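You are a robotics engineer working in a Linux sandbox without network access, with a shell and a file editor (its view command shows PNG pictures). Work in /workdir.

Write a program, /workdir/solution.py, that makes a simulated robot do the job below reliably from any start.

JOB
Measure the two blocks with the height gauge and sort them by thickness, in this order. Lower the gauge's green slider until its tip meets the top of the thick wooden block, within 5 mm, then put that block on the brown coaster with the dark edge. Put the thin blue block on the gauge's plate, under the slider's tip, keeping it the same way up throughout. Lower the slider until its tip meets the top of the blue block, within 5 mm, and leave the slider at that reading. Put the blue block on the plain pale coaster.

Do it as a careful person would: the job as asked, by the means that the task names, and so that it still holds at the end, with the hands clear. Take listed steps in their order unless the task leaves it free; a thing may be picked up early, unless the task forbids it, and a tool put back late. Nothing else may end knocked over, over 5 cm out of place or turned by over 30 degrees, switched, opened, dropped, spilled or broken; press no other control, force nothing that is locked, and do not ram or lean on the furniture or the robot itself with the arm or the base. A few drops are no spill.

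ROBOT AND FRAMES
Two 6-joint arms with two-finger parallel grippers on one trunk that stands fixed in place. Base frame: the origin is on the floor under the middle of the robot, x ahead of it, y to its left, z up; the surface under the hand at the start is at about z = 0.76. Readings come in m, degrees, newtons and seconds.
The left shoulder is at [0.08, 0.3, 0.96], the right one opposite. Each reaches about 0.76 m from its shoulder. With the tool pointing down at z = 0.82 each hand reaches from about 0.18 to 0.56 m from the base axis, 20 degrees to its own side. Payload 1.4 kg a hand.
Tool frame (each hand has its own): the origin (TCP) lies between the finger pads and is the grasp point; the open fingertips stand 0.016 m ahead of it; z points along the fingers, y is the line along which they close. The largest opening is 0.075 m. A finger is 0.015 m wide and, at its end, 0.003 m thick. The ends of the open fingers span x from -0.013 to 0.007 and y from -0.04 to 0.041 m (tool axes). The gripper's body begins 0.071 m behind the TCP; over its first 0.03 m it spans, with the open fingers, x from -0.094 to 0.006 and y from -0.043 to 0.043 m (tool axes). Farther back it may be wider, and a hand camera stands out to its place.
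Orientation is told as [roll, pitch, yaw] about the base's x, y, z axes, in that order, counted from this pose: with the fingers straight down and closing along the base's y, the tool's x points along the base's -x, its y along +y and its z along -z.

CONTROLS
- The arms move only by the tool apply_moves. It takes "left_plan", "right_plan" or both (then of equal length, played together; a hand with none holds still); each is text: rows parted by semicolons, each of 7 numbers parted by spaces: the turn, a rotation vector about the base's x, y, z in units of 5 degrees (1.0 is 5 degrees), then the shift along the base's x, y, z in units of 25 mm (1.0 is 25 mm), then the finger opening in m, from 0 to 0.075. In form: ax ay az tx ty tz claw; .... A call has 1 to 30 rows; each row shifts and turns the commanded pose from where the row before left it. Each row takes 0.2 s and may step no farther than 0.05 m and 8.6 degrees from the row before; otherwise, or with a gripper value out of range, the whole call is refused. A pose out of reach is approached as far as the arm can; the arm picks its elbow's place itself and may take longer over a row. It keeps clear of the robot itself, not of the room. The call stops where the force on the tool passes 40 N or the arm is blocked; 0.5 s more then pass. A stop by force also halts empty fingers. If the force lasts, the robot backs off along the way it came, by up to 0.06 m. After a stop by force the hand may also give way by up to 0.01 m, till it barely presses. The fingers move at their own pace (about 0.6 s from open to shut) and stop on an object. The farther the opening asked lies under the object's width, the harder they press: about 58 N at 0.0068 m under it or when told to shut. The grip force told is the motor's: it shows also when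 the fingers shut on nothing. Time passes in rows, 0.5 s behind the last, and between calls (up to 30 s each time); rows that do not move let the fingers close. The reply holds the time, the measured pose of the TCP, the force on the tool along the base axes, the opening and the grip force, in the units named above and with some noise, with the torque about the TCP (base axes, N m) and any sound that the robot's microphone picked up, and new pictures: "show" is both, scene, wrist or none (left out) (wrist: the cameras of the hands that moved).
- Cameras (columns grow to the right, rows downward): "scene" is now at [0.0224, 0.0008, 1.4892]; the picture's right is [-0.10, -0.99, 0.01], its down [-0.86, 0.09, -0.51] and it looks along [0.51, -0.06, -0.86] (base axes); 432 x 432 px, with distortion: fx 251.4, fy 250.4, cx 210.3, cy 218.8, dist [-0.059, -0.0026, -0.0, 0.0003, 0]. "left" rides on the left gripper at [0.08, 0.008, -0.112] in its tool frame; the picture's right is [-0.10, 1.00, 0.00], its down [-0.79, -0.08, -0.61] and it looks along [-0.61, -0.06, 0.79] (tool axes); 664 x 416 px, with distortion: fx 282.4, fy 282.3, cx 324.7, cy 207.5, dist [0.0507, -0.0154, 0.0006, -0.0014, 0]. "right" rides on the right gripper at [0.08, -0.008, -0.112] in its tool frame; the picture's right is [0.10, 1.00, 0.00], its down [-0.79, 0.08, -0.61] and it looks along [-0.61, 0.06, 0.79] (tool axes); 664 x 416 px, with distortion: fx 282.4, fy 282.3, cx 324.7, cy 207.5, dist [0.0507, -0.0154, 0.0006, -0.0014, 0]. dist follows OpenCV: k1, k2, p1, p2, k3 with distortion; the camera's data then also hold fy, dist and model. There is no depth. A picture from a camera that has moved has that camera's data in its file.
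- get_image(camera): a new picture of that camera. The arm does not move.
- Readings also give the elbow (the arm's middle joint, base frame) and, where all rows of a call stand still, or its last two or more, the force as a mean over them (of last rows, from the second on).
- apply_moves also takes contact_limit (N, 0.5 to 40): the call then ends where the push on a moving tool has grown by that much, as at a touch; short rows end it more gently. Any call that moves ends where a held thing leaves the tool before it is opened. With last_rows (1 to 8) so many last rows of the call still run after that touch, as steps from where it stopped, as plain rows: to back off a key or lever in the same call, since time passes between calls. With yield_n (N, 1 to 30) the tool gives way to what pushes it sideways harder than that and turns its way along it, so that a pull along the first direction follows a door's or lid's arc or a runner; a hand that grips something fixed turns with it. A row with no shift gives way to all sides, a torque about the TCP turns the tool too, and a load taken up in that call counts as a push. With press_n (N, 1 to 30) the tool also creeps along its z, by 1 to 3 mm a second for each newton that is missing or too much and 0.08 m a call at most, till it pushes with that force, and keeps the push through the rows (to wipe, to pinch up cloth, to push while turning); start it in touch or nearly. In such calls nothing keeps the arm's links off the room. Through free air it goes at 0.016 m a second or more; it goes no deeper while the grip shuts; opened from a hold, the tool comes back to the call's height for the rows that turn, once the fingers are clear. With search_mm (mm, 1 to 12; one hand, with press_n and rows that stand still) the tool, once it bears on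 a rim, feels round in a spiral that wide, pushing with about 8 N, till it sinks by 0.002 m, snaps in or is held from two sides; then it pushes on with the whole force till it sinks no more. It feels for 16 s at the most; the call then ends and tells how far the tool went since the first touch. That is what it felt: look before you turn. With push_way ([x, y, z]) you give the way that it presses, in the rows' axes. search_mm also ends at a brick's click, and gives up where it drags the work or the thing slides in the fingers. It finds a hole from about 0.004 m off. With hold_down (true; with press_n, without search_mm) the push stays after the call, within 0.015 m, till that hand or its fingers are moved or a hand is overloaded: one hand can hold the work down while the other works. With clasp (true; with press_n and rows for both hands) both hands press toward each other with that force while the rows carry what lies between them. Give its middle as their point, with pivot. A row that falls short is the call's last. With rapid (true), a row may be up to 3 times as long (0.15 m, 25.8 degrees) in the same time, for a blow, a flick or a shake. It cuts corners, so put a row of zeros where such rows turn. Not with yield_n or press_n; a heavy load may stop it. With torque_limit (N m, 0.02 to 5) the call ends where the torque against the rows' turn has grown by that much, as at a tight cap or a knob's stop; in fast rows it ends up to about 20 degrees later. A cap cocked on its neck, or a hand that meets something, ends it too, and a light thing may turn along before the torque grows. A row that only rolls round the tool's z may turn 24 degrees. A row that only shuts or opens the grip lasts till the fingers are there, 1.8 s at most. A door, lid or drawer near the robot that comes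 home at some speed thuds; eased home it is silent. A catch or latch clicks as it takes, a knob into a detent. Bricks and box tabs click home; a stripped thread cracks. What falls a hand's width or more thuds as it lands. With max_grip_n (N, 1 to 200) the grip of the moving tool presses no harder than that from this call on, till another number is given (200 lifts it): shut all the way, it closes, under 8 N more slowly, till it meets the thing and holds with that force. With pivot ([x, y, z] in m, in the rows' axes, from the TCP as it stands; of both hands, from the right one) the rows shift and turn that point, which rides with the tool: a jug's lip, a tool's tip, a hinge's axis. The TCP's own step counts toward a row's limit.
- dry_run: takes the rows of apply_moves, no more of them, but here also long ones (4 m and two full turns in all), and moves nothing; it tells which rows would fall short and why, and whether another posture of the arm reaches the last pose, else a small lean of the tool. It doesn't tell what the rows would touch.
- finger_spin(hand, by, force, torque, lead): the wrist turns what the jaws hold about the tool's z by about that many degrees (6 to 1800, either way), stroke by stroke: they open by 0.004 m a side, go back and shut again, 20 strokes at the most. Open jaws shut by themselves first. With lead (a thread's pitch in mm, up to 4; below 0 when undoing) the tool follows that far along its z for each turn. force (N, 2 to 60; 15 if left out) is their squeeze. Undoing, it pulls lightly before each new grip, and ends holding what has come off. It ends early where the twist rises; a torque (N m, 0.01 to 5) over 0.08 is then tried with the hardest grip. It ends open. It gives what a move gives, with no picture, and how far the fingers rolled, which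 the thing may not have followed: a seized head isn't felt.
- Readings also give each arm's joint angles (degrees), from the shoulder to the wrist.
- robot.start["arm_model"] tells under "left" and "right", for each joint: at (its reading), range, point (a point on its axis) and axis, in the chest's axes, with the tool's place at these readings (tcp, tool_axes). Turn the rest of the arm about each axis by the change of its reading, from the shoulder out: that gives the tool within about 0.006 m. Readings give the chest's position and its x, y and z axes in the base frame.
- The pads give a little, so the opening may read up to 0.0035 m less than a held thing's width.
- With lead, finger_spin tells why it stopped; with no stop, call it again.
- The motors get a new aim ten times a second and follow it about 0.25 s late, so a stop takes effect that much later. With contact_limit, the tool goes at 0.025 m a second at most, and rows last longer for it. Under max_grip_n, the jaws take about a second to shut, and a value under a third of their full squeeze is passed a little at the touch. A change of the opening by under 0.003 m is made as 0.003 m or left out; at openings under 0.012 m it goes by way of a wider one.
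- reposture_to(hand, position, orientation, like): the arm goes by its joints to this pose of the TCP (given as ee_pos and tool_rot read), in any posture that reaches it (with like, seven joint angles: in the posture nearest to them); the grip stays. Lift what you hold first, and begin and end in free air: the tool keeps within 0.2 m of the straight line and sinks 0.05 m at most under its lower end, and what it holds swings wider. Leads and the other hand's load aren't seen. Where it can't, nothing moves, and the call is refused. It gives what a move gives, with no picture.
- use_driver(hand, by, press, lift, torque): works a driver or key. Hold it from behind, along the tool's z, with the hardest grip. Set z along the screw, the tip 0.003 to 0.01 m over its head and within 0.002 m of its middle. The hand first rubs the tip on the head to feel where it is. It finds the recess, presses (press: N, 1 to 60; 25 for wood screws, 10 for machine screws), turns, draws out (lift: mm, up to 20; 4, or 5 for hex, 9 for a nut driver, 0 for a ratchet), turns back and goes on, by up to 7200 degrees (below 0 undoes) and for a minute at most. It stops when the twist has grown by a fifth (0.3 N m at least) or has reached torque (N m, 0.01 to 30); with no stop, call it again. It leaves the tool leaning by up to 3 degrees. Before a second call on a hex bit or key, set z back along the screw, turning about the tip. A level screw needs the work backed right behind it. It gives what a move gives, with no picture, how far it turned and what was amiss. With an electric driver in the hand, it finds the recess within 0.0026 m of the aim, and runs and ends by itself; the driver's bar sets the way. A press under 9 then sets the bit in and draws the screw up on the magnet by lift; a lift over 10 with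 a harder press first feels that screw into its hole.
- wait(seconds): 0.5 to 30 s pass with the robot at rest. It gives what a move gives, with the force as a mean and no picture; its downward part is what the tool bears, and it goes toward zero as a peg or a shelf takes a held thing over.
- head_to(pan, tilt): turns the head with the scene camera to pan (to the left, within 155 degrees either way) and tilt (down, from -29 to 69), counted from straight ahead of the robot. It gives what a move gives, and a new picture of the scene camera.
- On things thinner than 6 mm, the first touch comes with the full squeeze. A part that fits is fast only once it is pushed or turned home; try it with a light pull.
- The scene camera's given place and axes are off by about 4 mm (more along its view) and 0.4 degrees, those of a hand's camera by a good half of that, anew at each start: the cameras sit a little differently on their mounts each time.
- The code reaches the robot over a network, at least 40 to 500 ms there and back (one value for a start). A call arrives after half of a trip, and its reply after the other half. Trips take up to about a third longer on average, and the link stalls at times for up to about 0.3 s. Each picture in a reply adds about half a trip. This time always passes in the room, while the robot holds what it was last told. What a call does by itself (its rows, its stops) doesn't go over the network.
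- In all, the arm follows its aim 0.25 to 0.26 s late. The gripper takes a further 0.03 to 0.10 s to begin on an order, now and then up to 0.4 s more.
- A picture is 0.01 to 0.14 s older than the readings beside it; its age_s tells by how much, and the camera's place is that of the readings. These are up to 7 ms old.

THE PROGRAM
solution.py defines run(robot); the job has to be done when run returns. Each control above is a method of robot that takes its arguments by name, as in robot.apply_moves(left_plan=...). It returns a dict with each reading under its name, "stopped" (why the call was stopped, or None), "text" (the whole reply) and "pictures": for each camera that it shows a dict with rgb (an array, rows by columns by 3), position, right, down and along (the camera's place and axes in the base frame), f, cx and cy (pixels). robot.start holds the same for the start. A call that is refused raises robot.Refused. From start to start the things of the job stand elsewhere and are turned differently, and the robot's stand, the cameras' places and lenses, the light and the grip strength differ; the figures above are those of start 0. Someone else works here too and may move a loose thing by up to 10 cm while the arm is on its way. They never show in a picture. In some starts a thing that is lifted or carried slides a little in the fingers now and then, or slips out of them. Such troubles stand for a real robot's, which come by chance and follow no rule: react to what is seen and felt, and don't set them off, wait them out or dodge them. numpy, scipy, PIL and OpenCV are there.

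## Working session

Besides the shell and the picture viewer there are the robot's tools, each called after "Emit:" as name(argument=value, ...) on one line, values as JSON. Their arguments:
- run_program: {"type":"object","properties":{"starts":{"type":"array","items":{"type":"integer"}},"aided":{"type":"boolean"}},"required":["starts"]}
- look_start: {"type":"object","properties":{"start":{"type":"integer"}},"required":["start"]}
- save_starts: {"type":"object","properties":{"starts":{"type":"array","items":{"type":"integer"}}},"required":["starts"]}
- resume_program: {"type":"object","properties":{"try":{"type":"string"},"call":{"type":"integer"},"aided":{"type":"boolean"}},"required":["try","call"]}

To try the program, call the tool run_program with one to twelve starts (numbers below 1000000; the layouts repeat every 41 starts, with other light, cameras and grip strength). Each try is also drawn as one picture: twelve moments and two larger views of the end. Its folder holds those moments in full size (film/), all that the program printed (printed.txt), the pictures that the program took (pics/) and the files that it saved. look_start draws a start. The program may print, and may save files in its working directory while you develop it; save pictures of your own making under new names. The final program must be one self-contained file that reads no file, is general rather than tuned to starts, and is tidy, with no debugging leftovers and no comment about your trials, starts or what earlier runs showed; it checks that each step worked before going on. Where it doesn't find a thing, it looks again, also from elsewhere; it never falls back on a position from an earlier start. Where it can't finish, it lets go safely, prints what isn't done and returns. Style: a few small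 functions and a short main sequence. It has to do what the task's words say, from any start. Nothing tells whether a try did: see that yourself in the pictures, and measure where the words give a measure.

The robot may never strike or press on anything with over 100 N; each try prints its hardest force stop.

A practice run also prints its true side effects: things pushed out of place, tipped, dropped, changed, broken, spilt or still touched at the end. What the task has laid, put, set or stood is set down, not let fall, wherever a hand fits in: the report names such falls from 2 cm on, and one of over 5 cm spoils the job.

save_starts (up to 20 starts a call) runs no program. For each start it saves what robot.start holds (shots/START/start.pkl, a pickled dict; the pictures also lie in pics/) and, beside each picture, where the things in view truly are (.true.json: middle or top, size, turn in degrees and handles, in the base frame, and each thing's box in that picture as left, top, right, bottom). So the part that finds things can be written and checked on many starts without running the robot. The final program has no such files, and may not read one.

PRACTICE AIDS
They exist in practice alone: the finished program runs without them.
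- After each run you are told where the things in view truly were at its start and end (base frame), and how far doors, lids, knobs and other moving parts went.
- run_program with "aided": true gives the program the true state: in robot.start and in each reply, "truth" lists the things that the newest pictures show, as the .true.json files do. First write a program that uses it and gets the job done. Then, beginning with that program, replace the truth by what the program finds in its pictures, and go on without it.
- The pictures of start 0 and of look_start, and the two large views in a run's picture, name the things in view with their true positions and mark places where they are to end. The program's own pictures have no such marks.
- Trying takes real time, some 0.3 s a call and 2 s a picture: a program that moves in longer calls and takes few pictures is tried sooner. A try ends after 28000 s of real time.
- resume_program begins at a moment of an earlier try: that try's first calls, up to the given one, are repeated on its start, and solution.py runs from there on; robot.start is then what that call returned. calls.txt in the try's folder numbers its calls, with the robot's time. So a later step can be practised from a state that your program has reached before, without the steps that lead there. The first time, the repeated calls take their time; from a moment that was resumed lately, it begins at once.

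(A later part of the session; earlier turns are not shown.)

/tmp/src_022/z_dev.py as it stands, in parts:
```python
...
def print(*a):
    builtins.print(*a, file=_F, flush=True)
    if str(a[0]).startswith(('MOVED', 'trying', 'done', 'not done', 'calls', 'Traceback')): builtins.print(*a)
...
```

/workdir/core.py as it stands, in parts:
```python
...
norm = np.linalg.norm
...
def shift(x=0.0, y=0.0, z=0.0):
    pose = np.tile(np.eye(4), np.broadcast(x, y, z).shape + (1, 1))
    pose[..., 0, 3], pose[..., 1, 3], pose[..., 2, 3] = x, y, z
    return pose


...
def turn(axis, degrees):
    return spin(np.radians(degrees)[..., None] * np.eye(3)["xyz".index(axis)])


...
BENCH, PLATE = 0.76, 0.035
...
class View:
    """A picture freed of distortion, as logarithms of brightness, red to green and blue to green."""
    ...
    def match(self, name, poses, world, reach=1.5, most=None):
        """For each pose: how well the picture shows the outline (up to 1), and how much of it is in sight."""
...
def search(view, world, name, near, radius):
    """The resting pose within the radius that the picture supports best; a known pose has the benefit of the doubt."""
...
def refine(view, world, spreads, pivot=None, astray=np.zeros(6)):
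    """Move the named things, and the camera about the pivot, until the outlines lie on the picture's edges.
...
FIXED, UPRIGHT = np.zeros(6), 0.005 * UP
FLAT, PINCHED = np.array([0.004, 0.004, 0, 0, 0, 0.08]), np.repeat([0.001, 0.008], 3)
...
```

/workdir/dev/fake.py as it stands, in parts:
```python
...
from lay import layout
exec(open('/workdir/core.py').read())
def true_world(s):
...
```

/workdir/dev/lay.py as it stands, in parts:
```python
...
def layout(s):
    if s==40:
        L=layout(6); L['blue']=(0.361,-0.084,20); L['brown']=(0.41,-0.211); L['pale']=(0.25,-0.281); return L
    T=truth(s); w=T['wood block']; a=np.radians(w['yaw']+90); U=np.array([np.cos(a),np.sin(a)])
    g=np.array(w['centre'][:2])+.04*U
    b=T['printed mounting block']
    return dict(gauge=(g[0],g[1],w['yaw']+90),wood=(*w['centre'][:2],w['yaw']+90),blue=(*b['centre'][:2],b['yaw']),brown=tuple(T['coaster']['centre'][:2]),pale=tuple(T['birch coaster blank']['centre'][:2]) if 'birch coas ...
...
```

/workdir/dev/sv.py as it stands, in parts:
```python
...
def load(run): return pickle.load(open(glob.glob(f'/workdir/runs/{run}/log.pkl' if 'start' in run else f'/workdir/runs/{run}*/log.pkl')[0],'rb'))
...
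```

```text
truly, at the end (base frame, m): gauge slider middle [0.58, -0.021, 0.834], slid to 0.0933 (shut 0.0, open 0.109); wood block middle [0.433, -0.216, 0.817], turned -135.0 degrees; coaster middle [0.429, -0.212, 0.765], turned 141.0 degrees; printed mounting block middle [0.223, -0.201, 0.776], turned -30.0 degrees; gauge plate top [0.527, 0.038, 0.795], turned -135.0 degrees; birch coaster blank middle [0.22, -0.199, 0.764], turned -18.0 degrees; fly reel middle [0.281, -0.536, 0.783], turned -135.0 degrees; line winder crank middle [0.317, -0.685, 0.854], turned to 0.0 degrees (shut 0.0, open 360.0); fly reel middle [0.19, -0.628, 0.783], turned -135.0 degrees; line winder zero button middle [0.272, -0.668, 0.792], slid to -0.0 (shut 0.0, open 0.003); dubbing pick middle [0.328, -0.442, 0.764], turned -140.0 degrees; line winder cradle middle [0.424, -0.594, 0.794], turned to 0.0 degrees (shut 0.0, open 360.0); line winder supply spool middle [0.431, -0.672, 0.854], turned to 0.0 degrees (shut 0.0, open 360.0); resin head fly middle [0.454, -0.428, 0.775], turned -135.0 degrees; resin head fly middle [0.474, -0.448, 0.775], turned -135.0 degrees; cork pad middle [0.467, -0.438, 0.766], turned -135.0 degrees
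truly, parts that move: gauge slider slides from 0 (shut) to 109 (open) mm: 1.5 at the start, 1.5 to 94.2 on the way, 93.3 at the end; ultraviolet torch switch turns from -18 (shut) to 18 (open) degrees: -18 at the start, -18 to -18 on the way, -18 at the end; gauge clear button slides from 0 (shut) to 3 (open) mm: -0 at the start, -0 to -0 on the way, -0 at the end; line winder cradle turns from 0 (shut) to 360 (open) degrees: 0 at the start, 0 to 0 on the way, 0 at the end; line winder crank turns from 0 (shut) to 360 (open) degrees: 0 at the start, 0 to 0 on the way, 0 at the end; line winder supply spool turns from 0 (shut) to 360 (open) degrees: 0 at the start, 0 to 0 on the way, 0 at the end; rotary vise crank turns from 0 (shut) to 360 (open) degrees: 0 at the start, 0 to 0 on the way, 0 at the end; rotary vise cam lever turns from 0 (shut) to 70 (open) degrees: 70 at the start, 70 to 70 on the way, 70 at the end
done

start 573605: the program ran to its end; ended at 437 s after 166 calls; force stops 0; side effects: none; picture: runs/023_start573605/film.png
truly, at the start (base frame, m): gauge slider middle [0.579, -0.021, 0.926], slid to 0.0015 (shut 0.0, open 0.109); wood block middle [0.523, 0.042, 0.842], turned -135.0 degrees; coaster middle [0.414, -0.248, 0.765], turned 140.0 degrees; printed mounting block middle [0.422, -0.032, 0.768], turned 177.0 degrees; gauge plate top [0.527, 0.039, 0.795], turned -135.0 degrees; birch coaster blank middle [0.335, -0.099, 0.764], turned -103.0 degrees; whip finisher middle [0.438, -0.343, 0.764], turned -131.0 degrees; resin head fly middle [0.454, -0.428, 0.775], turned -135.0 degrees; dubbing pick middle [0.328, -0.442, 0.764], turned -140.0 degrees; bead head hook middle [0.528, -0.224, 0.762], turned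 135.0 degrees; cork pad middle [0.467, -0.438, 0.766], turned -135.0 degrees; resin head fly middle [0.474, -0.448, 0.775], turned -135.0 degrees; ultraviolet torch switch middle [0.575, -0.337, 0.792], turned to -18.0 degrees (shut -18.0, open 18.0); ultraviolet torch middle [0.576, -0.336, 0.773], turned -60.0 degrees; bead head hook middle [0.571, -0.182, 0.762], turned 135.0 degrees; gauge clear button middle [0.437, 0.058, 0.778], slid to -0.0 (shut 0.0, open 0.003)
truly, at the end (base frame, m): gauge slider middle [0.579, -0.021, 0.834], slid to 0.0928 (shut 0.0, open 0.109); wood block middle [0.421, -0.245, 0.817], turned -135.0 degrees; coaster middle [0.415, -0.248, 0.765], turned 140.0 degrees; printed mounting block middle [0.334, -0.104, 0.776], turned 120.0 degrees; gauge plate top [0.527, 0.039, 0.795], turned -135.0 degrees; birch coaster blank middle [0.335, -0.099, 0.764], turned -103.0 degrees; fly reel middle [0.281, -0.536, 0.783], turned -135.0 degrees; line winder crank middle [0.317, -0.685, 0.854], turned to 0.0 degrees (shut 0.0, open 360.0); fly reel middle [0.19, -0.628, 0.783], turned -135.0 degrees; line winder zero button middle [0.272, -0.668, 0.792], slid to -0.0 (shut 0.0, open 0.003); dubbing pick middle [0.328, -0.442, 0.764], turned -140.0 degrees; line winder supply spool middle [0.431, -0.672, 0.854], turned to 0.0 degrees (shut 0.0, open 360.0); line winder cradle middle [0.424, -0.594, 0.794], turned to 0.0 degrees (shut 0.0, open 360.0); resin head fly middle [0.454, -0.428, 0.775], turned -135.0 degrees; resin head fly middle [0.474, -0.448, 0.775], turned -135.0 degrees; cork pad middle [0.467, -0.438, 0.766], turned -135.0 degrees
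truly, parts that move: gauge slider slides from 0 (shut) to 109 (open) mm: 1.5 at the start, 1.5 to 94.1 on the way, 92.8 at the end; ultraviolet torch switch turns from -18 (shut) to 18 (open) degrees: -18 at the start, -18 to -18 on the way, -18 at the end; gauge clear button slides from 0 (shut) to 3 (open) mm: -0 at the start, -0 to -0 on the way, -0 at the end; blue block hole neck slides from 0 (shut) to 5 (open) mm: -0 at the start, -0 to -0 on the way, 0 at the end; line winder crank turns from 0 (shut) to 360 (open) degrees: 0 at the start, 0 to 0 on the way, 0 at the end; line winder cradle turns from 0 (shut) to 360 (open) degrees: 0 at the start, 0 to 0 on the way, 0 at the end; line winder supply spool turns from 0 (shut) to 360 (open) degrees: 0 at the start, 0 to 0 on the way, 0 at the end; rotary vise crank turns from 0 (shut) to 360 (open) degrees: 0 at the start, 0 to 0 on the way, 0 at the end
done
```

```bash
cd /workdir; ls runs/023_start164182 runs/023_start164182/pics | head -80 | tr '\n' ' '; echo; sed -n 1,32p runs/023_start164182/calls.txt | cut -c1-170
```

```text
runs/023_start164182: calls.txt film film.png pics printed.txt solution.py  runs/023_start164182/pics: 000_left.json 000_left.png 000_right.json 000_right.png 000_scene.json 000_scene.png 004_scene.json 004_scene.png 007_right.json 007_right.png 011_right.json 011_right.png 014_right.json 014_right.png 037_right.json 037_right.png 040_scene.json 040_scene.png 045_right.json 045_right.png 047_right.json 047_right.png 063_right.json 063_right.png 066_right.json 066_right.png 084_right.json 084_right.png 088_scene.json 088_scene.png 089_scene.json 089_scene.png 092_left.json 092_left.png 095_left.json 095_left.png 099_left.json 099_left.png 102_scene.json 102_scene.png 106_right.json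 106_right.png 108_right.json 108_right.png 116_right.json 116_right.png 118_right.json 118_right.png 136_right.json 136_right.png 139_scene.json 139_scene.png 143_left.json 143_left.png 145_left.json 145_left.png 152_left.json 152_left.png 155_left.json 155_left.png 171_left.json 171_left.png 173_scene.json 173_scene.png 175_left.json 175_left.png 179_left.json 179_left.png 181_left.json 181_left.png 207_left.json 
1 6.8 s apply_moves
2 11.0 s apply_moves
3 12.1 s head_to
4 24.9 s apply_moves
5 25.7 s apply_moves
6 29.4 s apply_moves
7 32.6 s apply_moves
8 33.4 s apply_moves
9 36.4 s apply_moves
10 37.6 s apply_moves
11 38.4 s apply_moves
12 41.5 s apply_moves
13 42.7 s apply_moves
14 43.7 s apply_moves
15 45.1 s apply_moves
16 46.5 s apply_moves
17 47.5 s apply_moves
18 48.6 s apply_moves
19 49.6 s apply_moves
20 50.6 s apply_moves
21 51.6 s apply_moves
22 52.8 s apply_moves
23 54.7 s apply_moves
24 55.9 s apply_moves
25 57.3 s apply_moves
26 58.7 s apply_moves
27 60.3 s apply_moves
28 63.8 s apply_moves
29 64.6 s apply_moves
30 73.8 s apply_moves
31 74.9 s head_to
32 81.3 s apply_moves
```

View /workdir/runs/023_start164182/film.png

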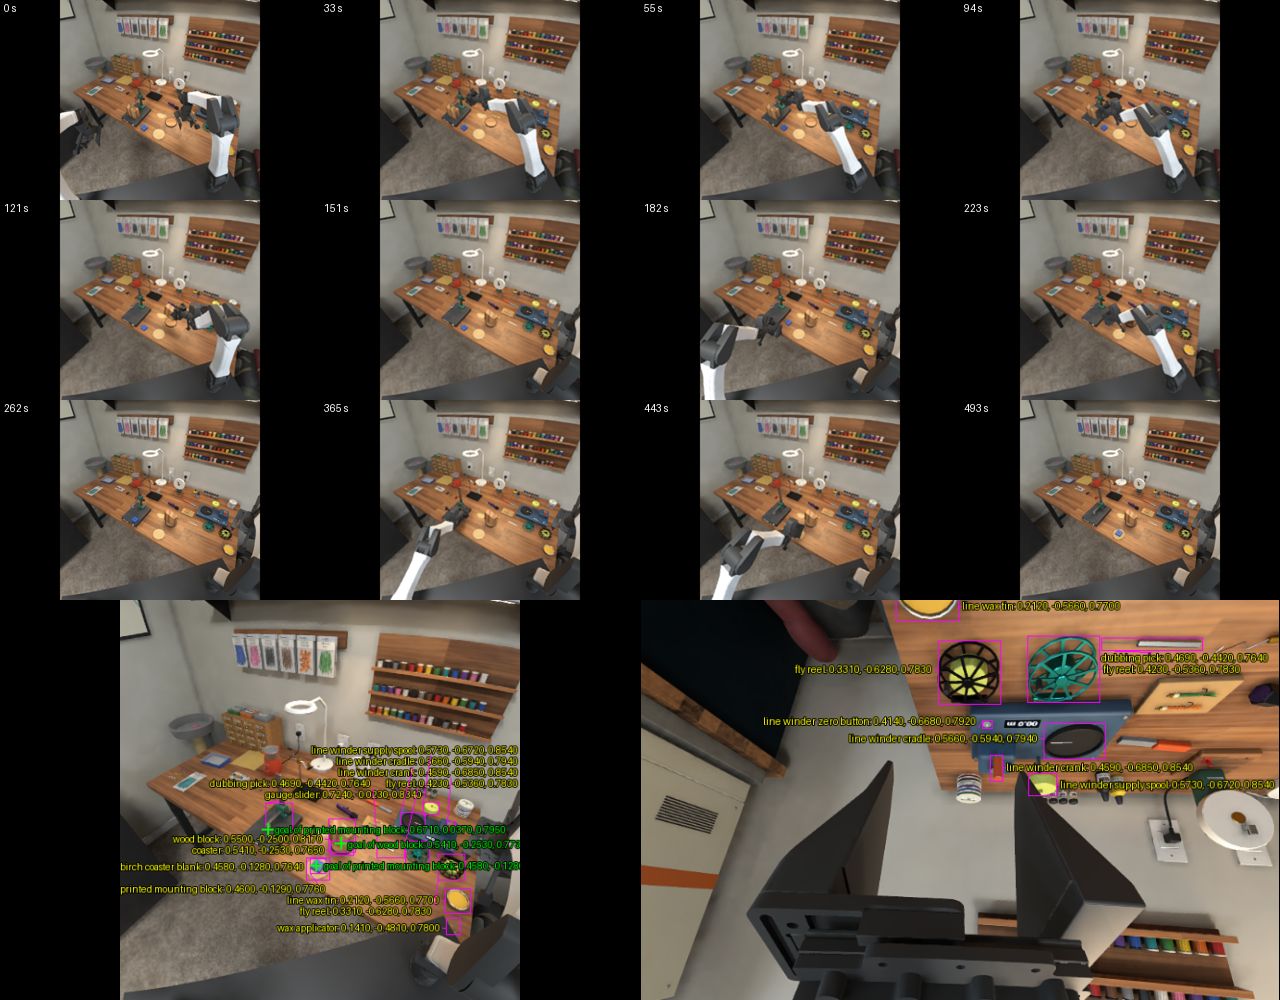

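```bash
cd /workdir; cat > dev/tips.py <<'E'
import glob,json,sys,os,numpy as np,cv2
sys.path.insert(0,'/workdir/dev'); from lay import layout
tiles=[]
for d in sorted(glob.glob('/workdir/runs/'+sys.argv[1])):
    s=int(d.split('start')[1]); L=layout(s%41); a=np.radians(L['gauge'][2]); tip=np.array(L['gauge'][:2])-.035*np.array([np.cos(a),np.sin(a)])
    P=sorted(glob.glob(d+'/pics/*.png'))[3:]; sc=[i for i,p in enumerate(P) if 'scene' in p]; row=[]
    for p,z in (P[sc[1]-1],.89),(P[sc[-3]-1],.811):
        c=json.load(open(p[:-3]+'json')); v=np.r_[tip,z]-c['position']; k=c['f']/(v@c['along']); u=np.array([c['cx']+k*(v@c['right']),c['cy']+k*(v@c['down'])])
        t=cv2.resize(cv2.getRectSubPix(cv2.imread(p),(90,90),tuple(map(float,u))),(240,240),interpolation=cv2.INTER_CUBIC)
        cv2.putText(t,'%d %s'%(s,os.path.basename(p)[:5]),(3,14),0,.45,(255,255,255),1); row.append(t)
    tiles.append(np.hstack(row))
while len(tiles)%3: tiles.append(tiles[0]*0)
cv2.imwrite('/workdir/m1.png',np.vstack([np.hstack(tiles[i:i+3]) for i in range(0,len(tiles),3)]))
E
python dev/tips.py '023*'
```

```text
(no output)
```

View /workdir/m1.png

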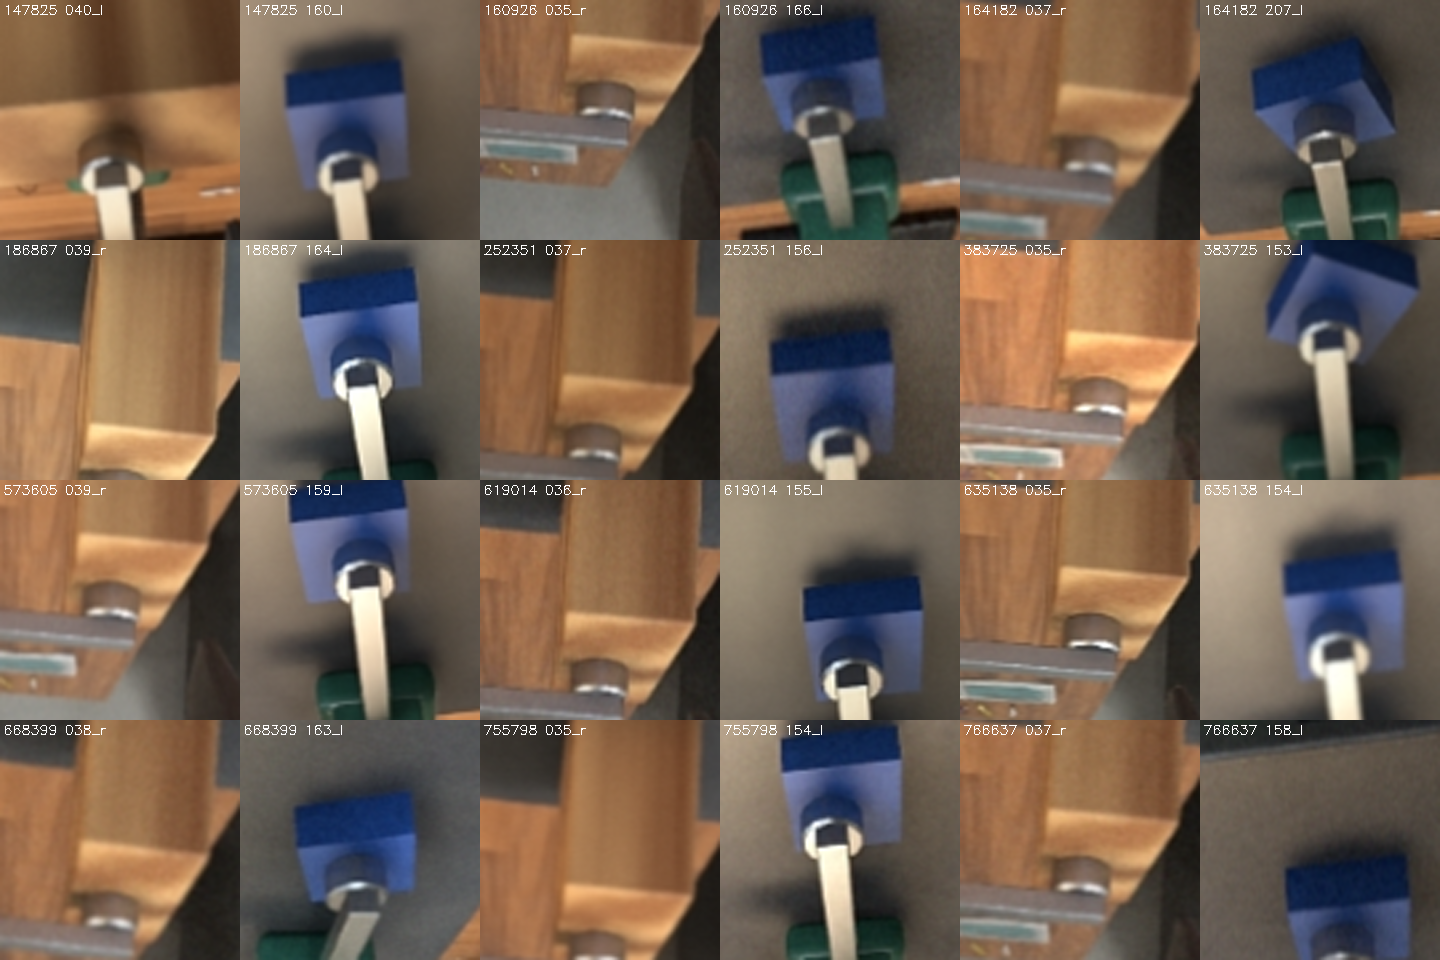

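```bash
cd /workdir; cat > dev/disp.py <<'E'
import glob,json,sys,os; sys.path.insert(0,'/workdir/dev'); from lay import layout
exec(open('/workdir/core.py').read())
tiles=[]
for d in sorted(glob.glob('/workdir/runs/'+sys.argv[1])):
    s=int(d.split('start')[1]); L=layout(s%41); G=shift(*L['gauge'][:2],BENCH)@turn('z',L['gauge'][2])@shift(-.035)
    P=sorted(glob.glob(d+'/pics/*.png'))[3:]; sc=[p for p in P if 'scene' in p]; out=[]
    for p in sc[0],sc[1]:
        c=json.load(open(p[:-3]+'json')); c['rgb']=cv2.imread(p)[...,::-1]; v=View(c); W={'robot':np.eye(4)}
        W['gauge']=search(v,W,'gauge',G,.03); refine(v,W,{'gauge':FLAT}); z=np.arange(.08,.115,.0005); S=W['gauge']@shift(z=z+PLATE)
        W['slider']=S[v.match('slider',S,W)[0].argmax()]; refine(v,W,{'slider':UPRIGHT}); out.append((W['slider'][2,3]-BENCH-PLATE)*1000)
    print(s,'tip over plate: start %.1f (true 108.5), after lowering %.1f -> corrected %.1f (wood 95)'%(*out,out[1]-out[0]+108.5))
    best=None
    for p in P[5:]:
        if 'scene' in p: continue
        c=json.load(open(p[:-3]+'json')); v=(G@[-.075,.01,.018,1])[:3]-c['position']; zz=v@c['along']
        if zz<.05: continue
        k=c['f']/zz; u=np.array([c['cx']+k*(v@c['right']),c['cy']+k*(v@c['down'])]); q=v@G[:3,0]/norm(v)**2
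        if 90<u[0]<570 and 60<u[1]<360 and (best is None or q>best[0]): best=q,p,u,k
    q,p,u,k=best; t=cv2.resize(cv2.getRectSubPix(cv2.imread(p),(int(k*.16),int(k*.1)),tuple(map(float,u))),(320,200),interpolation=cv2.INTER_CUBIC)[::-1,::-1].copy()
    cv2.putText(t,'%d %s'%(s,os.path.basename(p)[:5]),(3,14),0,.45,(255,255,255),1); tiles.append(t)
while len(tiles)%4: tiles.append(tiles[0]*0)
cv2.imwrite('/workdir/m1.png',np.vstack([np.hstack(tiles[i:i+4]) for i in range(0,len(tiles),4)]))
E
python dev/disp.py '023*'
```

```text
147825 tip over plate: start 108.6 (true 108.5), after lowering 93.9 -> corrected 93.8 (wood 95)
160926 tip over plate: start 105.8 (true 108.5), after lowering 92.7 -> corrected 95.4 (wood 95)
164182 tip over plate: start 106.0 (true 108.5), after lowering 92.2 -> corrected 94.7 (wood 95)
186867 tip over plate: start 105.6 (true 108.5), after lowering 91.5 -> corrected 94.4 (wood 95)
252351 tip over plate: start 106.3 (true 108.5), after lowering 91.7 -> corrected 93.9 (wood 95)
383725 tip over plate: start 108.8 (true 108.5), after lowering 93.9 -> corrected 93.6 (wood 95)
573605 tip over plate: start 105.5 (true 108.5), after lowering 90.5 -> corrected 93.6 (wood 95)
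619014 tip over plate: start 107.0 (true 108.5), after lowering 92.8 -> corrected 94.3 (wood 95)
635138 tip over plate: start 110.0 (true 108.5), after lowering 94.5 -> corrected 93.0 (wood 95)
668399 tip over plate: start 109.1 (true 108.5), after lowering 93.9 -> corrected 93.4 (wood 95)
755798 tip over plate: start 106.9 (true 108.5), after lowering 94.6 -> corrected 96.2 (wood 95)
766637 tip over plate: start 108.4 (true 108.5), after lowering 92.7 -> corrected 92.8 (wood 95)
```

View /workdir/m1.png

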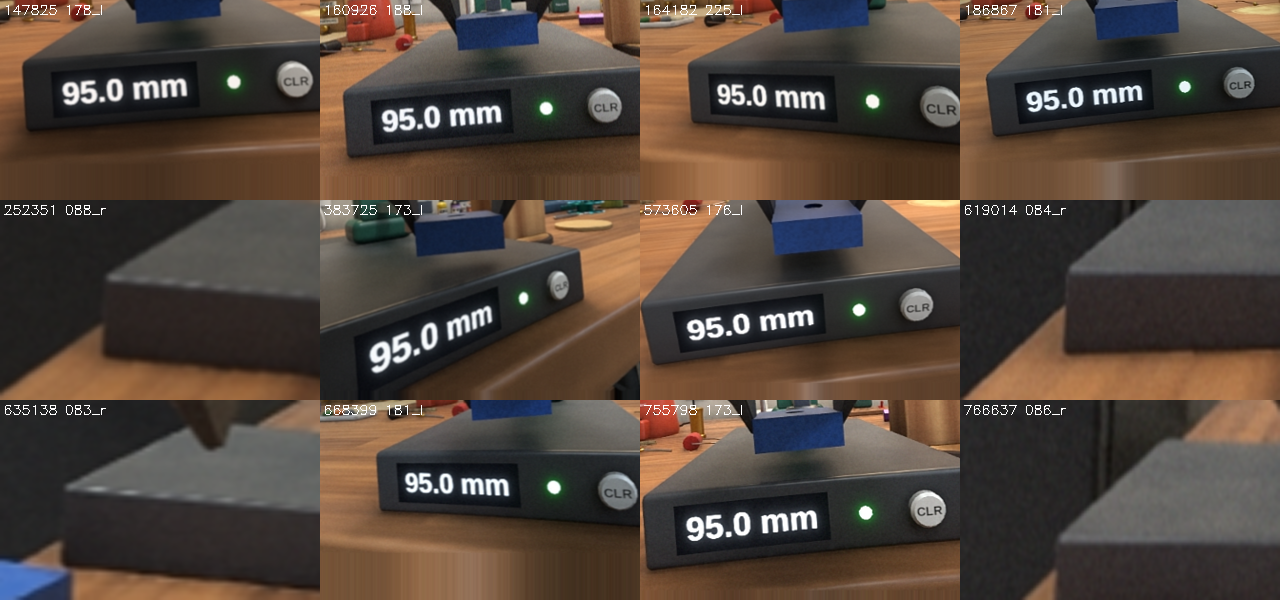

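```bash
cd /workdir; cp solution.py /tmp/solution_final_v1.py; python -c "
import random
print([41*random.randrange(100,24000)+k for k in (2,10,11,12,13,16,21,23,24,25,26,27)])
print([41*random.randrange(100,24000)+k for k in (28,29,31,32,33,38,39,40,8,9,14,35)])"
```

```text
[125995, 744734, 467288, 495620, 277829, 941950, 215681, 868444, 564512, 498831, 383868, 290102]
[756355, 474481, 775505, 500027, 914128, 175313, 501674, 144729, 34284, 170610, 399272, 218483]
```

Emit:
run_program(starts=[125995,744734,467288,495620,277829,941950,215681,868444,564512,498831,383868,290102])

```text
start 125995: the program ran to its end; ended at 432 s after 160 calls; force stops 0; side effects: none; picture: runs/024_start125995/film.png
truly, at the start (base frame, m): gauge slider middle [0.65, -0.021, 0.926], slid to 0.0015 (shut 0.0, open 0.109); wood block middle [0.594, 0.042, 0.842], turned -135.0 degrees; coaster middle [0.479, -0.147, 0.765], turned -2.0 degrees; printed mounting block middle [0.422, -0.043, 0.768], turned -49.0 degrees; gauge plate top [0.598, 0.039, 0.795], turned -135.0 degrees; birch coaster blank middle [0.353, -0.226, 0.764], turned -98.0 degrees; whip finisher middle [0.509, -0.343, 0.764], turned -131.0 degrees; dubbing pick middle [0.399, -0.442, 0.764], turned -140.0 degrees; resin head fly middle [0.525, -0.428, 0.775], turned -135.0 degrees; cork pad middle [0.537, -0.438, 0.766], turned -135.0 degrees; resin head fly middle [0.544, -0.448, 0.775], turned -135.0 degrees; bead head hook middle [0.599, -0.224, 0.762], turned 135.0 degrees; fly reel middle [0.352, -0.536, 0.783], turned -135.0 degrees; ultraviolet torch switch middle [0.645, -0.337, 0.792], turned to -18.0 degrees (shut -18.0, open 18.0); ultraviolet torch middle [0.647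, -0.336, 0.773], turned -60.0 degrees; blue block hole neck middle [0.422, -0.043, 0.771], slid to -0.0 (shut 0.0, open 0.005)
truly, at the end (base frame, m): gauge slider middle [0.65, -0.021, 0.834], slid to 0.0928 (shut 0.0, open 0.109); wood block middle [0.487, -0.149, 0.817], turned -136.0 degrees; coaster middle [0.48, -0.147, 0.765], turned -2.0 degrees; printed mounting block middle [0.352, -0.228, 0.776], turned -45.0 degrees; gauge plate top [0.598, 0.039, 0.795], turned -135.0 degrees; birch coaster blank middle [0.353, -0.226, 0.764], turned -98.0 degrees; line wax tin middle [0.141, -0.566, 0.77], turned -135.0 degrees; fly reel middle [0.26, -0.628, 0.783], turned -135.0 degrees; fly reel middle [0.352, -0.536, 0.783], turned -135.0 degrees; line winder crank middle [0.388, -0.685, 0.854], turned to 0.0 degrees (shut 0.0, open 360.0); line winder zero button middle [0.343, -0.668, 0.792], slid to -0.0 (shut 0.0, open 0.003); dubbing pick middle [0.399, -0.442, 0.764], turned -140.0 degrees; line winder supply spool middle [0.502, -0.672, 0.854], turned to 0.0 degrees (shut 0.0, open 360.0); line winder cradle middle [0.495, -0.594, 0.794], turned to 0.0 degrees (shut 0.0, open 360.0); resin head fly middle [0.525, -0.428, 0.775], turned -135.0 degrees; resin head fly middle [0.544, -0.448, 0.775], turned -135.0 degrees
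truly, parts that move: gauge slider slides from 0 (shut) to 109 (open) mm: 1.5 at the start, 1.5 to 94.2 on the way, 92.8 at the end; ultraviolet torch switch turns from -18 (shut) to 18 (open) degrees: -18 at the start, -18 to -18 on the way, -18 at the end; blue block hole neck slides from 0 (shut) to 5 (open) mm: -0 at the start, -0 to -0 on the way, 0 at the end; line winder cradle turns from 0 (shut) to 360 (open) degrees: 0 at the start, 0 to 0 on the way, 0 at the end; line winder crank turns from 0 (shut) to 360 (open) degrees: 0 at the start, 0 to 0 on the way, 0 at the end; line winder supply spool turns from 0 (shut) to 360 (open) degrees: 0 at the start, 0 to 0 on the way, 0 at the end; gauge clear button slides from 0 (shut) to 3 (open) mm: -0 at the start, -0 to -0 on the way, -0 at the end; rotary vise crank turns from 0 (shut) to 360 (open) degrees: 0 at the start, 0 to 0 on the way, 0 at the end
done

start 744734: the program ran to its end; ended at 407 s after 169 calls; force stops 0; side effects: none; picture: runs/024_start744734/film.png
truly, at the start (base frame, m): gauge slider middle [0.579, -0.021, 0.926], slid to 0.0015 (shut 0.0, open 0.109); wood block middle [0.523, 0.042, 0.842], turned -135.0 degrees; coaster middle [0.461, -0.1, 0.765], turned 43.0 degrees; printed mounting block middle [0.35, -0.043, 0.768], turned 80.0 degrees; gauge plate top [0.527, 0.039, 0.795], turned -135.0 degrees; birch coaster blank middle [0.363, -0.249, 0.764], turned -54.0 degrees; whip finisher middle [0.438, -0.343, 0.764], turned -131.0 degrees; resin head fly middle [0.454, -0.428, 0.775], turned -135.0 degrees; dubbing pick middle [0.328, -0.442, 0.764], turned -140.0 degrees; bead head hook middle [0.528, -0.224, 0.762], turned 135.0 degrees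; cork pad middle [0.467, -0.438, 0.766], turned -135.0 degrees; resin head fly middle [0.474, -0.448, 0.775], turned -135.0 degrees; ultraviolet torch switch middle [0.575, -0.337, 0.792], turned to -18.0 degrees (shut -18.0, open 18.0); ultraviolet torch middle [0.576, -0.336, 0.773], turned -60.0 degrees; gauge clear button middle [0.437, 0.058, 0.778], slid to -0.0 (shut 0.0, open 0.003); hook hone middle [0.58, -0.509, 0.768], turned -55.0 degrees
truly, at the end (base frame, m): gauge slider middle [0.579, -0.021, 0.834], slid to 0.0931 (shut 0.0, open 0.109); wood block middle [0.471, -0.096, 0.817], turned -134.0 degrees; coaster middle [0.462, -0.1, 0.765], turned 43.0 degrees; printed mounting block middle [0.37, -0.252, 0.776], turned 120.0 degrees; gauge plate top [0.527, 0.039, 0.795], turned -135.0 degrees; birch coaster blank middle [0.364, -0.249, 0.764], turned -54.0 degrees; fly reel middle [0.281, -0.536, 0.783], turned -135.0 degrees; line winder crank middle [0.317, -0.685, 0.854], turned to 0.0 degrees (shut 0.0, open 360.0); fly reel middle [0.19, -0.628, 0.783], turned -135.0 degrees; line winder zero button middle [0.272, -0.668, 0.792], slid to -0.0 (shut 0.0, open 0.003); dubbing pick middle [0.328, -0.442, 0.764], turned -140.0 degrees; line winder cradle middle [0.424, -0.594, 0.794], turned to 0.0 degrees (shut 0.0, open 360.0); line winder supply spool middle [0.431, -0.672, 0.854], turned to 0.0 degrees (shut 0.0, open 360.0); resin head fly middle [0.454, -0.428, 0.775], turned -135.0 degrees; resin head fly middle [0.474, -0.448, 0.775], turned -135.0 degrees; cork pad middle [0.467, -0.438, 0.766], turned -135.0 degrees
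truly, parts that move: gauge slider slides from 0 (shut) to 109 (open) mm: 1.5 at the start, 1.5 to 94.2 on the way, 93.1 at the end; ultraviolet torch switch turns from -18 (shut) to 18 (open) degrees: -18 at the start, -18 to -18 on the way, -18 at the end; gauge clear button slides from 0 (shut) to 3 (open) mm: -0 at the start, -0 to -0 on the way, -0 at the end; line winder cradle turns from 0 (shut) to 360 (open) degrees: 0 at the start, 0 to 0 on the way, 0 at the end; line winder crank turns from 0 (shut) to 360 (open) degrees: 0 at the start, 0 to 0 on the way, 0 at the end; line winder supply spool turns from 0 (shut) to 360 (open) degrees: 0 at the start, 0 to 0 on the way, 0 at the end; rotary vise crank turns from 0 (shut) to 360 (open) degrees: 0 at the start, 0 to 0 on the way, 0 at the end; rotary vise cam lever turns from 0 (shut) to 70 (open) degrees: 70 at the start, 70 to 70 on the way, 70 at the end
done

start 467288: the program ran to its end; ended at 405 s after 167 calls; force stops 0; side effects: none; picture: runs/024_start467288/film.png
truly, at the start (base frame, m): gauge slider middle [0.65, -0.021, 0.926], slid to 0.0015 (shut 0.0, open 0.109); wood block middle [0.594, 0.042, 0.842], turned -135.0 degrees; coaster middle [0.502, -0.221, 0.765], turned 142.0 degrees; printed mounting block middle [0.477, -0.032, 0.768], turned 79.0 degrees; gauge plate top [0.598, 0.039, 0.795], turned -135.0 degrees; birch coaster blank middle [0.325, -0.214, 0.764], turned 155.0 degrees; whip finisher middle [0.509, -0.343, 0.764], turned -131.0 degrees; dubbing pick middle [0.399, -0.442, 0.764], turned -140.0 degrees; resin head fly middle [0.525, -0.428, 0.775], turned -135.0 degrees; cork pad middle [0.537, -0.438, 0.766], turned -135.0 degrees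; resin head fly middle [0.544, -0.448, 0.775], turned -135.0 degrees; bead head hook middle [0.599, -0.224, 0.762], turned 135.0 degrees; fly reel middle [0.352, -0.536, 0.783], turned -135.0 degrees; ultraviolet torch switch middle [0.645, -0.337, 0.792], turned to -18.0 degrees (shut -18.0, open 18.0); ultraviolet torch middle [0.647, -0.336, 0.773], turned -60.0 degrees; gauge clear button middle [0.508, 0.058, 0.778], slid to -0.0 (shut 0.0, open 0.003)
truly, at the end (base frame, m): gauge slider middle [0.65, -0.021, 0.834], slid to 0.0933 (shut 0.0, open 0.109); wood block middle [0.51, -0.222, 0.817], turned -152.0 degrees; coaster middle [0.502, -0.22, 0.765], turned 142.0 degrees; printed mounting block middle [0.329, -0.215, 0.776], turned 31.0 degrees; gauge plate top [0.598, 0.039, 0.795], turned -135.0 degrees; birch coaster blank middle [0.325, -0.214, 0.764], turned 155.0 degrees; line wax tin middle [0.141, -0.566, 0.77], turned -135.0 degrees; fly reel middle [0.26, -0.628, 0.783], turned -135.0 degrees; fly reel middle [0.352, -0.536, 0.783], turned -135.0 degrees; line winder crank middle [0.388, -0.685, 0.854], turned to 0.0 degrees (shut 0.0, open 360.0); line winder zero button middle [0.343, -0.668, 0.792], slid to -0.0 (shut 0.0, open 0.003); dubbing pick middle [0.399, -0.442, 0.764], turned -140.0 degrees; line winder cradle middle [0.495, -0.594, 0.794], turned to 0.0 degrees (shut 0.0, open 360.0); line winder supply spool middle [0.502, -0.672, 0.854], turned to 0.0 degrees (shut 0.0, open 360.0); resin head fly middle [0.525, -0.428, 0.775], turned -135.0 degrees; resin head fly middle [0.544, -0.448, 0.775], turned -135.0 degrees
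truly, parts that move: gauge slider slides from 0 (shut) to 109 (open) mm: 1.5 at the start, 1.5 to 94.2 on the way, 93.3 at the end; ultraviolet torch switch turns from -18 (shut) to 18 (open) degrees: -18 at the start, -18 to -18 on the way, -18 at the end; gauge clear button slides from 0 (shut) to 3 (open) mm: -0 at the start, -0 to -0 on the way, -0 at the end; blue block hole neck slides from 0 (shut) to 5 (open) mm: -0 at the start, -0 to -0 on the way, 0 at the end; line winder cradle turns from 0 (shut) to 360 (open) degrees: 0 at the start, 0 to 0 on the way, 0 at the end; line winder crank turns from 0 (shut) to 360 (open) degrees: 0 at the start, 0 to 0 on the way, 0 at the end; line winder supply spool turns from 0 (shut) to 360 (open) degrees: 0 at the start, 0 to 0 on the way, 0 at the end; rotary vise crank turns from 0 (shut) to 360 (open) degrees: 0 at the start, 0 to 0 on the way, 0 at the end
done

start 495620: the program ran to its end; ended at 388 s after 170 calls; force stops 0; side effects: none; picture: runs/024_start495620/film.png
truly, at the start (base frame, m): gauge slider middle [0.615, -0.056, 0.926], slid to 0.0015 (shut 0.0, open 0.109); wood block middle [0.559, 0.007, 0.842], turned -135.0 degrees; coaster middle [0.481, -0.192, 0.765], turned 4.0 degrees; printed mounting block middle [0.377, -0.122, 0.768], turned 4.0 degrees; gauge plate top [0.562, 0.004, 0.795], turned -135.0 degrees; birch coaster blank middle [0.315, -0.233, 0.764], turned 4.0 degrees; whip finisher middle [0.474, -0.378, 0.764], turned -131.0 degrees; dubbing pick middle [0.363, -0.477, 0.764], turned -140.0 degrees; bead head hook middle [0.564, -0.259, 0.762], turned 135.0 degrees; resin head fly middle [0.489, -0.463, 0.775], turned -135.0 degrees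; blue block hole neck middle [0.377, -0.122, 0.771], slid to -0.0 (shut 0.0, open 0.005); cork pad middle [0.502, -0.474, 0.766], turned -135.0 degrees; resin head fly middle [0.509, -0.483, 0.775], turned -135.0 degrees; ultraviolet torch switch middle [0.61, -0.372, 0.792], turned to -18.0 degrees (shut -18.0, open 18.0); ultraviolet torch middle [0.612, -0.371, 0.773], turned -60.0 degrees; bead head hook middle [0.606, -0.217, 0.762], turned 135.0 degrees
truly, at the end (base frame, m): gauge slider middle [0.617, -0.058, 0.834], slid to 0.093 (shut 0.0, open 0.109); wood block middle [0.49, -0.19, 0.817], turned -150.0 degrees; coaster middle [0.481, -0.192, 0.765], turned 4.0 degrees; printed mounting block middle [0.313, -0.237, 0.776], turned 30.0 degrees; gauge plate top [0.564, 0.001, 0.795], turned -134.0 degrees; birch coaster blank middle [0.315, -0.234, 0.764], turned 4.0 degrees; fly reel middle [0.317, -0.571, 0.783], turned -135.0 degrees; fly reel middle [0.225, -0.663, 0.783], turned -135.0 degrees; line winder crank middle [0.353, -0.72, 0.854], turned to 0.0 degrees (shut 0.0, open 360.0); dubbing pick middle [0.363, -0.477, 0.764], turned -140.0 degrees; line winder zero button middle [0.308, -0.704, 0.792], slid to -0.0 (shut 0.0, open 0.003); line winder cradle middle [0.46, -0.629, 0.794], turned to 0.0 degrees (shut 0.0, open 360.0); line winder supply spool middle [0.467, -0.707, 0.854], turned to 0.0 degrees (shut 0.0, open 360.0); resin head fly middle [0.489, -0.463, 0.775], turned -135.0 degrees; resin head fly middle [0.509, -0.483, 0.775], turned -135.0 degrees; cork pad middle [0.502, -0.474, 0.766], turned -135.0 degrees
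truly, parts that move: gauge slider slides from 0 (shut) to 109 (open) mm: 1.5 at the start, 1.2 to 94.2 on the way, 93 at the end; blue block hole neck slides from 0 (shut) to 5 (open) mm: -0 at the start, -0 to -0 on the way, 0 at the end; ultraviolet torch switch turns from -18 (shut) to 18 (open) degrees: -18 at the start, -18 to -18 on the way, -18 at the end; line winder cradle turns from 0 (shut) to 360 (open) degrees: 0 at the start, 0 to 0 on the way, 0 at the end; line winder supply spool turns from 0 (shut) to 360 (open) degrees: 0 at the start, 0 to 0 on the way, 0 at the end; gauge clear button slides from 0 (shut) to 3 (open) mm: -0 at the start, -0 to -0 on the way, -0 at the end; rotary vise crank turns from 0 (shut) to 360 (open) degrees: 0 at the start, 0 to 0 on the way, 0 at the end; rotary vise cam lever turns from 0 (shut) to 70 (open) degrees: 70 at the start, 70 to 70 on the way, 70 at the end
done

start 277829: the program ran to its end; ended at 447 s after 173 calls; force stops 0; side effects: none; picture: runs/024_start277829/film.png
truly, at the start (base frame, m): gauge slider middle [0.579, -0.092, 0.926], slid to 0.0015 (shut 0.0, open 0.109); wood block middle [0.523, -0.028, 0.842], turned -135.0 degrees; coaster middle [0.494, -0.211, 0.765], turned 51.0 degrees; printed mounting block middle [0.404, -0.121, 0.768], turned -52.0 degrees; gauge plate top [0.527, -0.032, 0.795], turned -135.0 degrees; birch coaster blank middle [0.277, -0.221, 0.764], turned 114.0 degrees; whip finisher middle [0.438, -0.414, 0.764], turned -131.0 degrees; bead head hook middle [0.528, -0.295, 0.762], turned 135.0 degrees; bead head hook middle [0.571, -0.252, 0.762], turned 135.0 degrees; blue block hole neck middle [0.404, -0.121, 0.771], slid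 to -0.0 (shut 0.0, open 0.005); resin head fly middle [0.454, -0.499, 0.775], turned -135.0 degrees; ultraviolet torch middle [0.576, -0.407, 0.773], turned -60.0 degrees; dubbing pick middle [0.328, -0.512, 0.764], turned -140.0 degrees; cork pad middle [0.467, -0.509, 0.766], turned -135.0 degrees; resin head fly middle [0.474, -0.518, 0.775], turned -135.0 degrees; bead head hook middle [0.613, -0.21, 0.762], turned 135.0 degrees
truly, at the end (base frame, m): gauge slider middle [0.579, -0.092, 0.833], slid to 0.0937 (shut 0.0, open 0.109); wood block middle [0.501, -0.211, 0.817], turned -150.0 degrees; coaster middle [0.494, -0.21, 0.765], turned 51.0 degrees; printed mounting block middle [0.273, -0.227, 0.776], turned -75.0 degrees; gauge plate top [0.527, -0.032, 0.795], turned -135.0 degrees; birch coaster blank middle [0.277, -0.221, 0.764], turned 114.0 degrees; fly reel middle [0.281, -0.607, 0.783], turned -135.0 degrees; dubbing pick middle [0.328, -0.512, 0.764], turned -140.0 degrees; line wax tin middle [0.071, -0.636, 0.77], turned -135.0 degrees; fly reel middle [0.19, -0.699, 0.783], turned -135.0 degrees; line winder crank middle [0.317, -0.756, 0.854], turned to 0.0 degrees (shut 0.0, open 360.0); line winder zero button middle [0.272, -0.739, 0.792], slid to -0.0 (shut 0.0, open 0.003); resin head fly middle [0.454, -0.499, 0.775], turned -135.0 degrees; line winder cradle middle [0.424, -0.665, 0.794], turned to 0.0 degrees (shut 0.0, open 360.0); resin head fly middle [0.474, -0.518, 0.775], turned -135.0 degrees; cork pad middle [0.467, -0.509, 0.766], turned -135.0 degrees
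truly, parts that move: gauge slider slides from 0 (shut) to 109 (open) mm: 1.5 at the start, 1.5 to 94.2 on the way, 93.7 at the end; blue block hole neck slides from 0 (shut) to 5 (open) mm: -0 at the start, -0 to -0 on the way, 0 at the end; line winder crank turns from 0 (shut) to 360 (open) degrees: 0 at the start, 0 to 0 on the way, 0 at the end; line winder cradle turns from 0 (shut) to 360 (open) degrees: 0 at the start, 0 to 0 on the way, 0 at the end; line winder supply spool turns from 0 (shut) to 360 (open) degrees: 0 at the start, 0 to 0 on the way, 0 at the end; gauge clear button slides from 0 (shut) to 3 (open) mm: -0 at the start, -0 to -0 on the way, -0 at the end; rotary vise crank turns from 0 (shut) to 360 (open) degrees: 0 at the start, 0 to 0 on the way, 0 at the end; rotary vise cam lever turns from 0 (shut) to 70 (open) degrees: 70 at the start, 70 to 70 on the way, 70 at the end
done

start 941950: the program ran to its end; ended at 375 s after 168 calls; force stops 0; side effects: none; picture: runs/024_start941950/film.png
truly, at the start (base frame, m): gauge slider middle [0.579, -0.021, 0.926], slid to 0.0015 (shut 0.0, open 0.109); wood block middle [0.523, 0.042, 0.842], turned -135.0 degrees; coaster middle [0.465, -0.149, 0.765], turned -127.0 degrees; printed mounting block middle [0.42, -0.055, 0.768], turned 157.0 degrees; gauge plate top [0.527, 0.039, 0.795], turned -135.0 degrees; birch coaster blank middle [0.24, -0.219, 0.764], turned -80.0 degrees; whip finisher middle [0.438, -0.343, 0.764], turned -131.0 degrees; resin head fly middle [0.454, -0.428, 0.775], turned -135.0 degrees; dubbing pick middle [0.328, -0.442, 0.764], turned -140.0 degrees; bead head hook middle [0.528, -0.224, 0.762], turned 135.0 degrees; cork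 pad middle [0.467, -0.438, 0.766], turned -135.0 degrees; resin head fly middle [0.474, -0.448, 0.775], turned -135.0 degrees; ultraviolet torch switch middle [0.575, -0.337, 0.792], turned to -18.0 degrees (shut -18.0, open 18.0); ultraviolet torch middle [0.576, -0.336, 0.773], turned -60.0 degrees; bead head hook middle [0.571, -0.182, 0.762], turned 135.0 degrees; gauge clear button middle [0.437, 0.058, 0.778], slid to -0.0 (shut 0.0, open 0.003)
truly, at the end (base frame, m): gauge slider middle [0.579, -0.021, 0.834], slid to 0.0932 (shut 0.0, open 0.109); wood block middle [0.468, -0.147, 0.817], turned -136.0 degrees; coaster middle [0.465, -0.149, 0.765], turned -127.0 degrees; printed mounting block middle [0.242, -0.225, 0.776], turned 90.0 degrees; gauge plate top [0.527, 0.039, 0.795], turned -135.0 degrees; birch coaster blank middle [0.24, -0.219, 0.764], turned -80.0 degrees; fly reel middle [0.281, -0.536, 0.783], turned -135.0 degrees; line winder crank middle [0.317, -0.685, 0.854], turned to 0.0 degrees (shut 0.0, open 360.0); fly reel middle [0.19, -0.628, 0.783], turned -135.0 degrees; line winder zero button middle [0.272, -0.668, 0.792], slid to -0.0 (shut 0.0, open 0.003); dubbing pick middle [0.328, -0.442, 0.764], turned -140.0 degrees; line winder supply spool middle [0.431, -0.672, 0.854], turned to 0.0 degrees (shut 0.0, open 360.0); line winder cradle middle [0.424, -0.594, 0.794], turned to 0.0 degrees (shut 0.0, open 360.0); resin head fly middle [0.454, -0.428, 0.775], turned -135.0 degrees; resin head fly middle [0.474, -0.448, 0.775], turned -135.0 degrees; cork pad middle [0.467, -0.438, 0.766], turned -135.0 degrees
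truly, parts that move: gauge slider slides from 0 (shut) to 109 (open) mm: 1.5 at the start, 1.5 to 94.1 on the way, 93.2 at the end; ultraviolet torch switch turns from -18 (shut) to 18 (open) degrees: -18 at the start, -18 to -18 on the way, -18 at the end; gauge clear button slides from 0 (shut) to 3 (open) mm: -0 at the start, -0 to -0 on the way, -0 at the end; blue block hole neck slides from 0 (shut) to 5 (open) mm: -0 at the start, -0 to -0 on the way, 0 at the end; line winder cradle turns from 0 (shut) to 360 (open) degrees: 0 at the start, 0 to 0 on the way, 0 at the end; line winder crank turns from 0 (shut) to 360 (open) degrees: 0 at the start, 0 to 0 on the way, 0 at the end; line winder supply spool turns from 0 (shut) to 360 (open) degrees: 0 at the start, 0 to 0 on the way, 0 at the end; rotary vise crank turns from 0 (shut) to 360 (open) degrees: 0 at the start, 0 to 0 on the way, 0 at the end
done

start 215681: the program ran to its end; ended at 411 s after 173 calls; force stops 0; side effects: none; picture: runs/024_start215681/film.png
truly, at the start (base frame, m): gauge slider middle [0.65, -0.021, 0.926], slid to 0.0015 (shut 0.0, open 0.109); wood block middle [0.594, 0.042, 0.842], turned -135.0 degrees; coaster middle [0.463, -0.247, 0.765], turned 160.0 degrees; printed mounting block middle [0.438, -0.02, 0.768], turned -130.0 degrees; gauge plate top [0.598, 0.039, 0.795], turned -135.0 degrees; birch coaster blank middle [0.326, -0.182, 0.764], turned -3.0 degrees; whip finisher middle [0.509, -0.343, 0.764], turned -131.0 degrees; dubbing pick middle [0.399, -0.442, 0.764], turned -140.0 degrees; resin head fly middle [0.525, -0.428, 0.775], turned -135.0 degrees; cork pad middle [0.537, -0.438, 0.766], turned -135.0 degrees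; resin head fly middle [0.544, -0.448, 0.775], turned -135.0 degrees; bead head hook middle [0.599, -0.224, 0.762], turned 135.0 degrees; fly reel middle [0.352, -0.536, 0.783], turned -135.0 degrees; ultraviolet torch middle [0.647, -0.336, 0.773], turned -60.0 degrees; bead head hook middle [0.641, -0.182, 0.762], turned 135.0 degrees; gauge clear button middle [0.508, 0.058, 0.778], slid to -0.0 (shut 0.0, open 0.003)
truly, at the end (base frame, m): gauge slider middle [0.653, -0.023, 0.834], slid to 0.0929 (shut 0.0, open 0.109); wood block middle [0.471, -0.243, 0.817], turned -149.0 degrees; coaster middle [0.463, -0.247, 0.765], turned 160.0 degrees; printed mounting block middle [0.325, -0.183, 0.776], turned -153.0 degrees; gauge plate top [0.6, 0.037, 0.795], turned -134.0 degrees; birch coaster blank middle [0.326, -0.182, 0.764], turned -3.0 degrees; line wax tin middle [0.141, -0.566, 0.77], turned -135.0 degrees; fly reel middle [0.26, -0.628, 0.783], turned -135.0 degrees; fly reel middle [0.352, -0.536, 0.783], turned -135.0 degrees; line winder crank middle [0.388, -0.685, 0.854], turned to 0.0 degrees (shut 0.0, open 360.0); line winder zero button middle [0.343, -0.668, 0.792], slid to -0.0 (shut 0.0, open 0.003); dubbing pick middle [0.399, -0.442, 0.764], turned -140.0 degrees; line winder cradle middle [0.495, -0.594, 0.794], turned to 0.0 degrees (shut 0.0, open 360.0); line winder supply spool middle [0.502, -0.672, 0.854], turned to 0.0 degrees (shut 0.0, open 360.0); resin head fly middle [0.525, -0.428, 0.775], turned -135.0 degrees; resin head fly middle [0.544, -0.448, 0.775], turned -135.0 degrees
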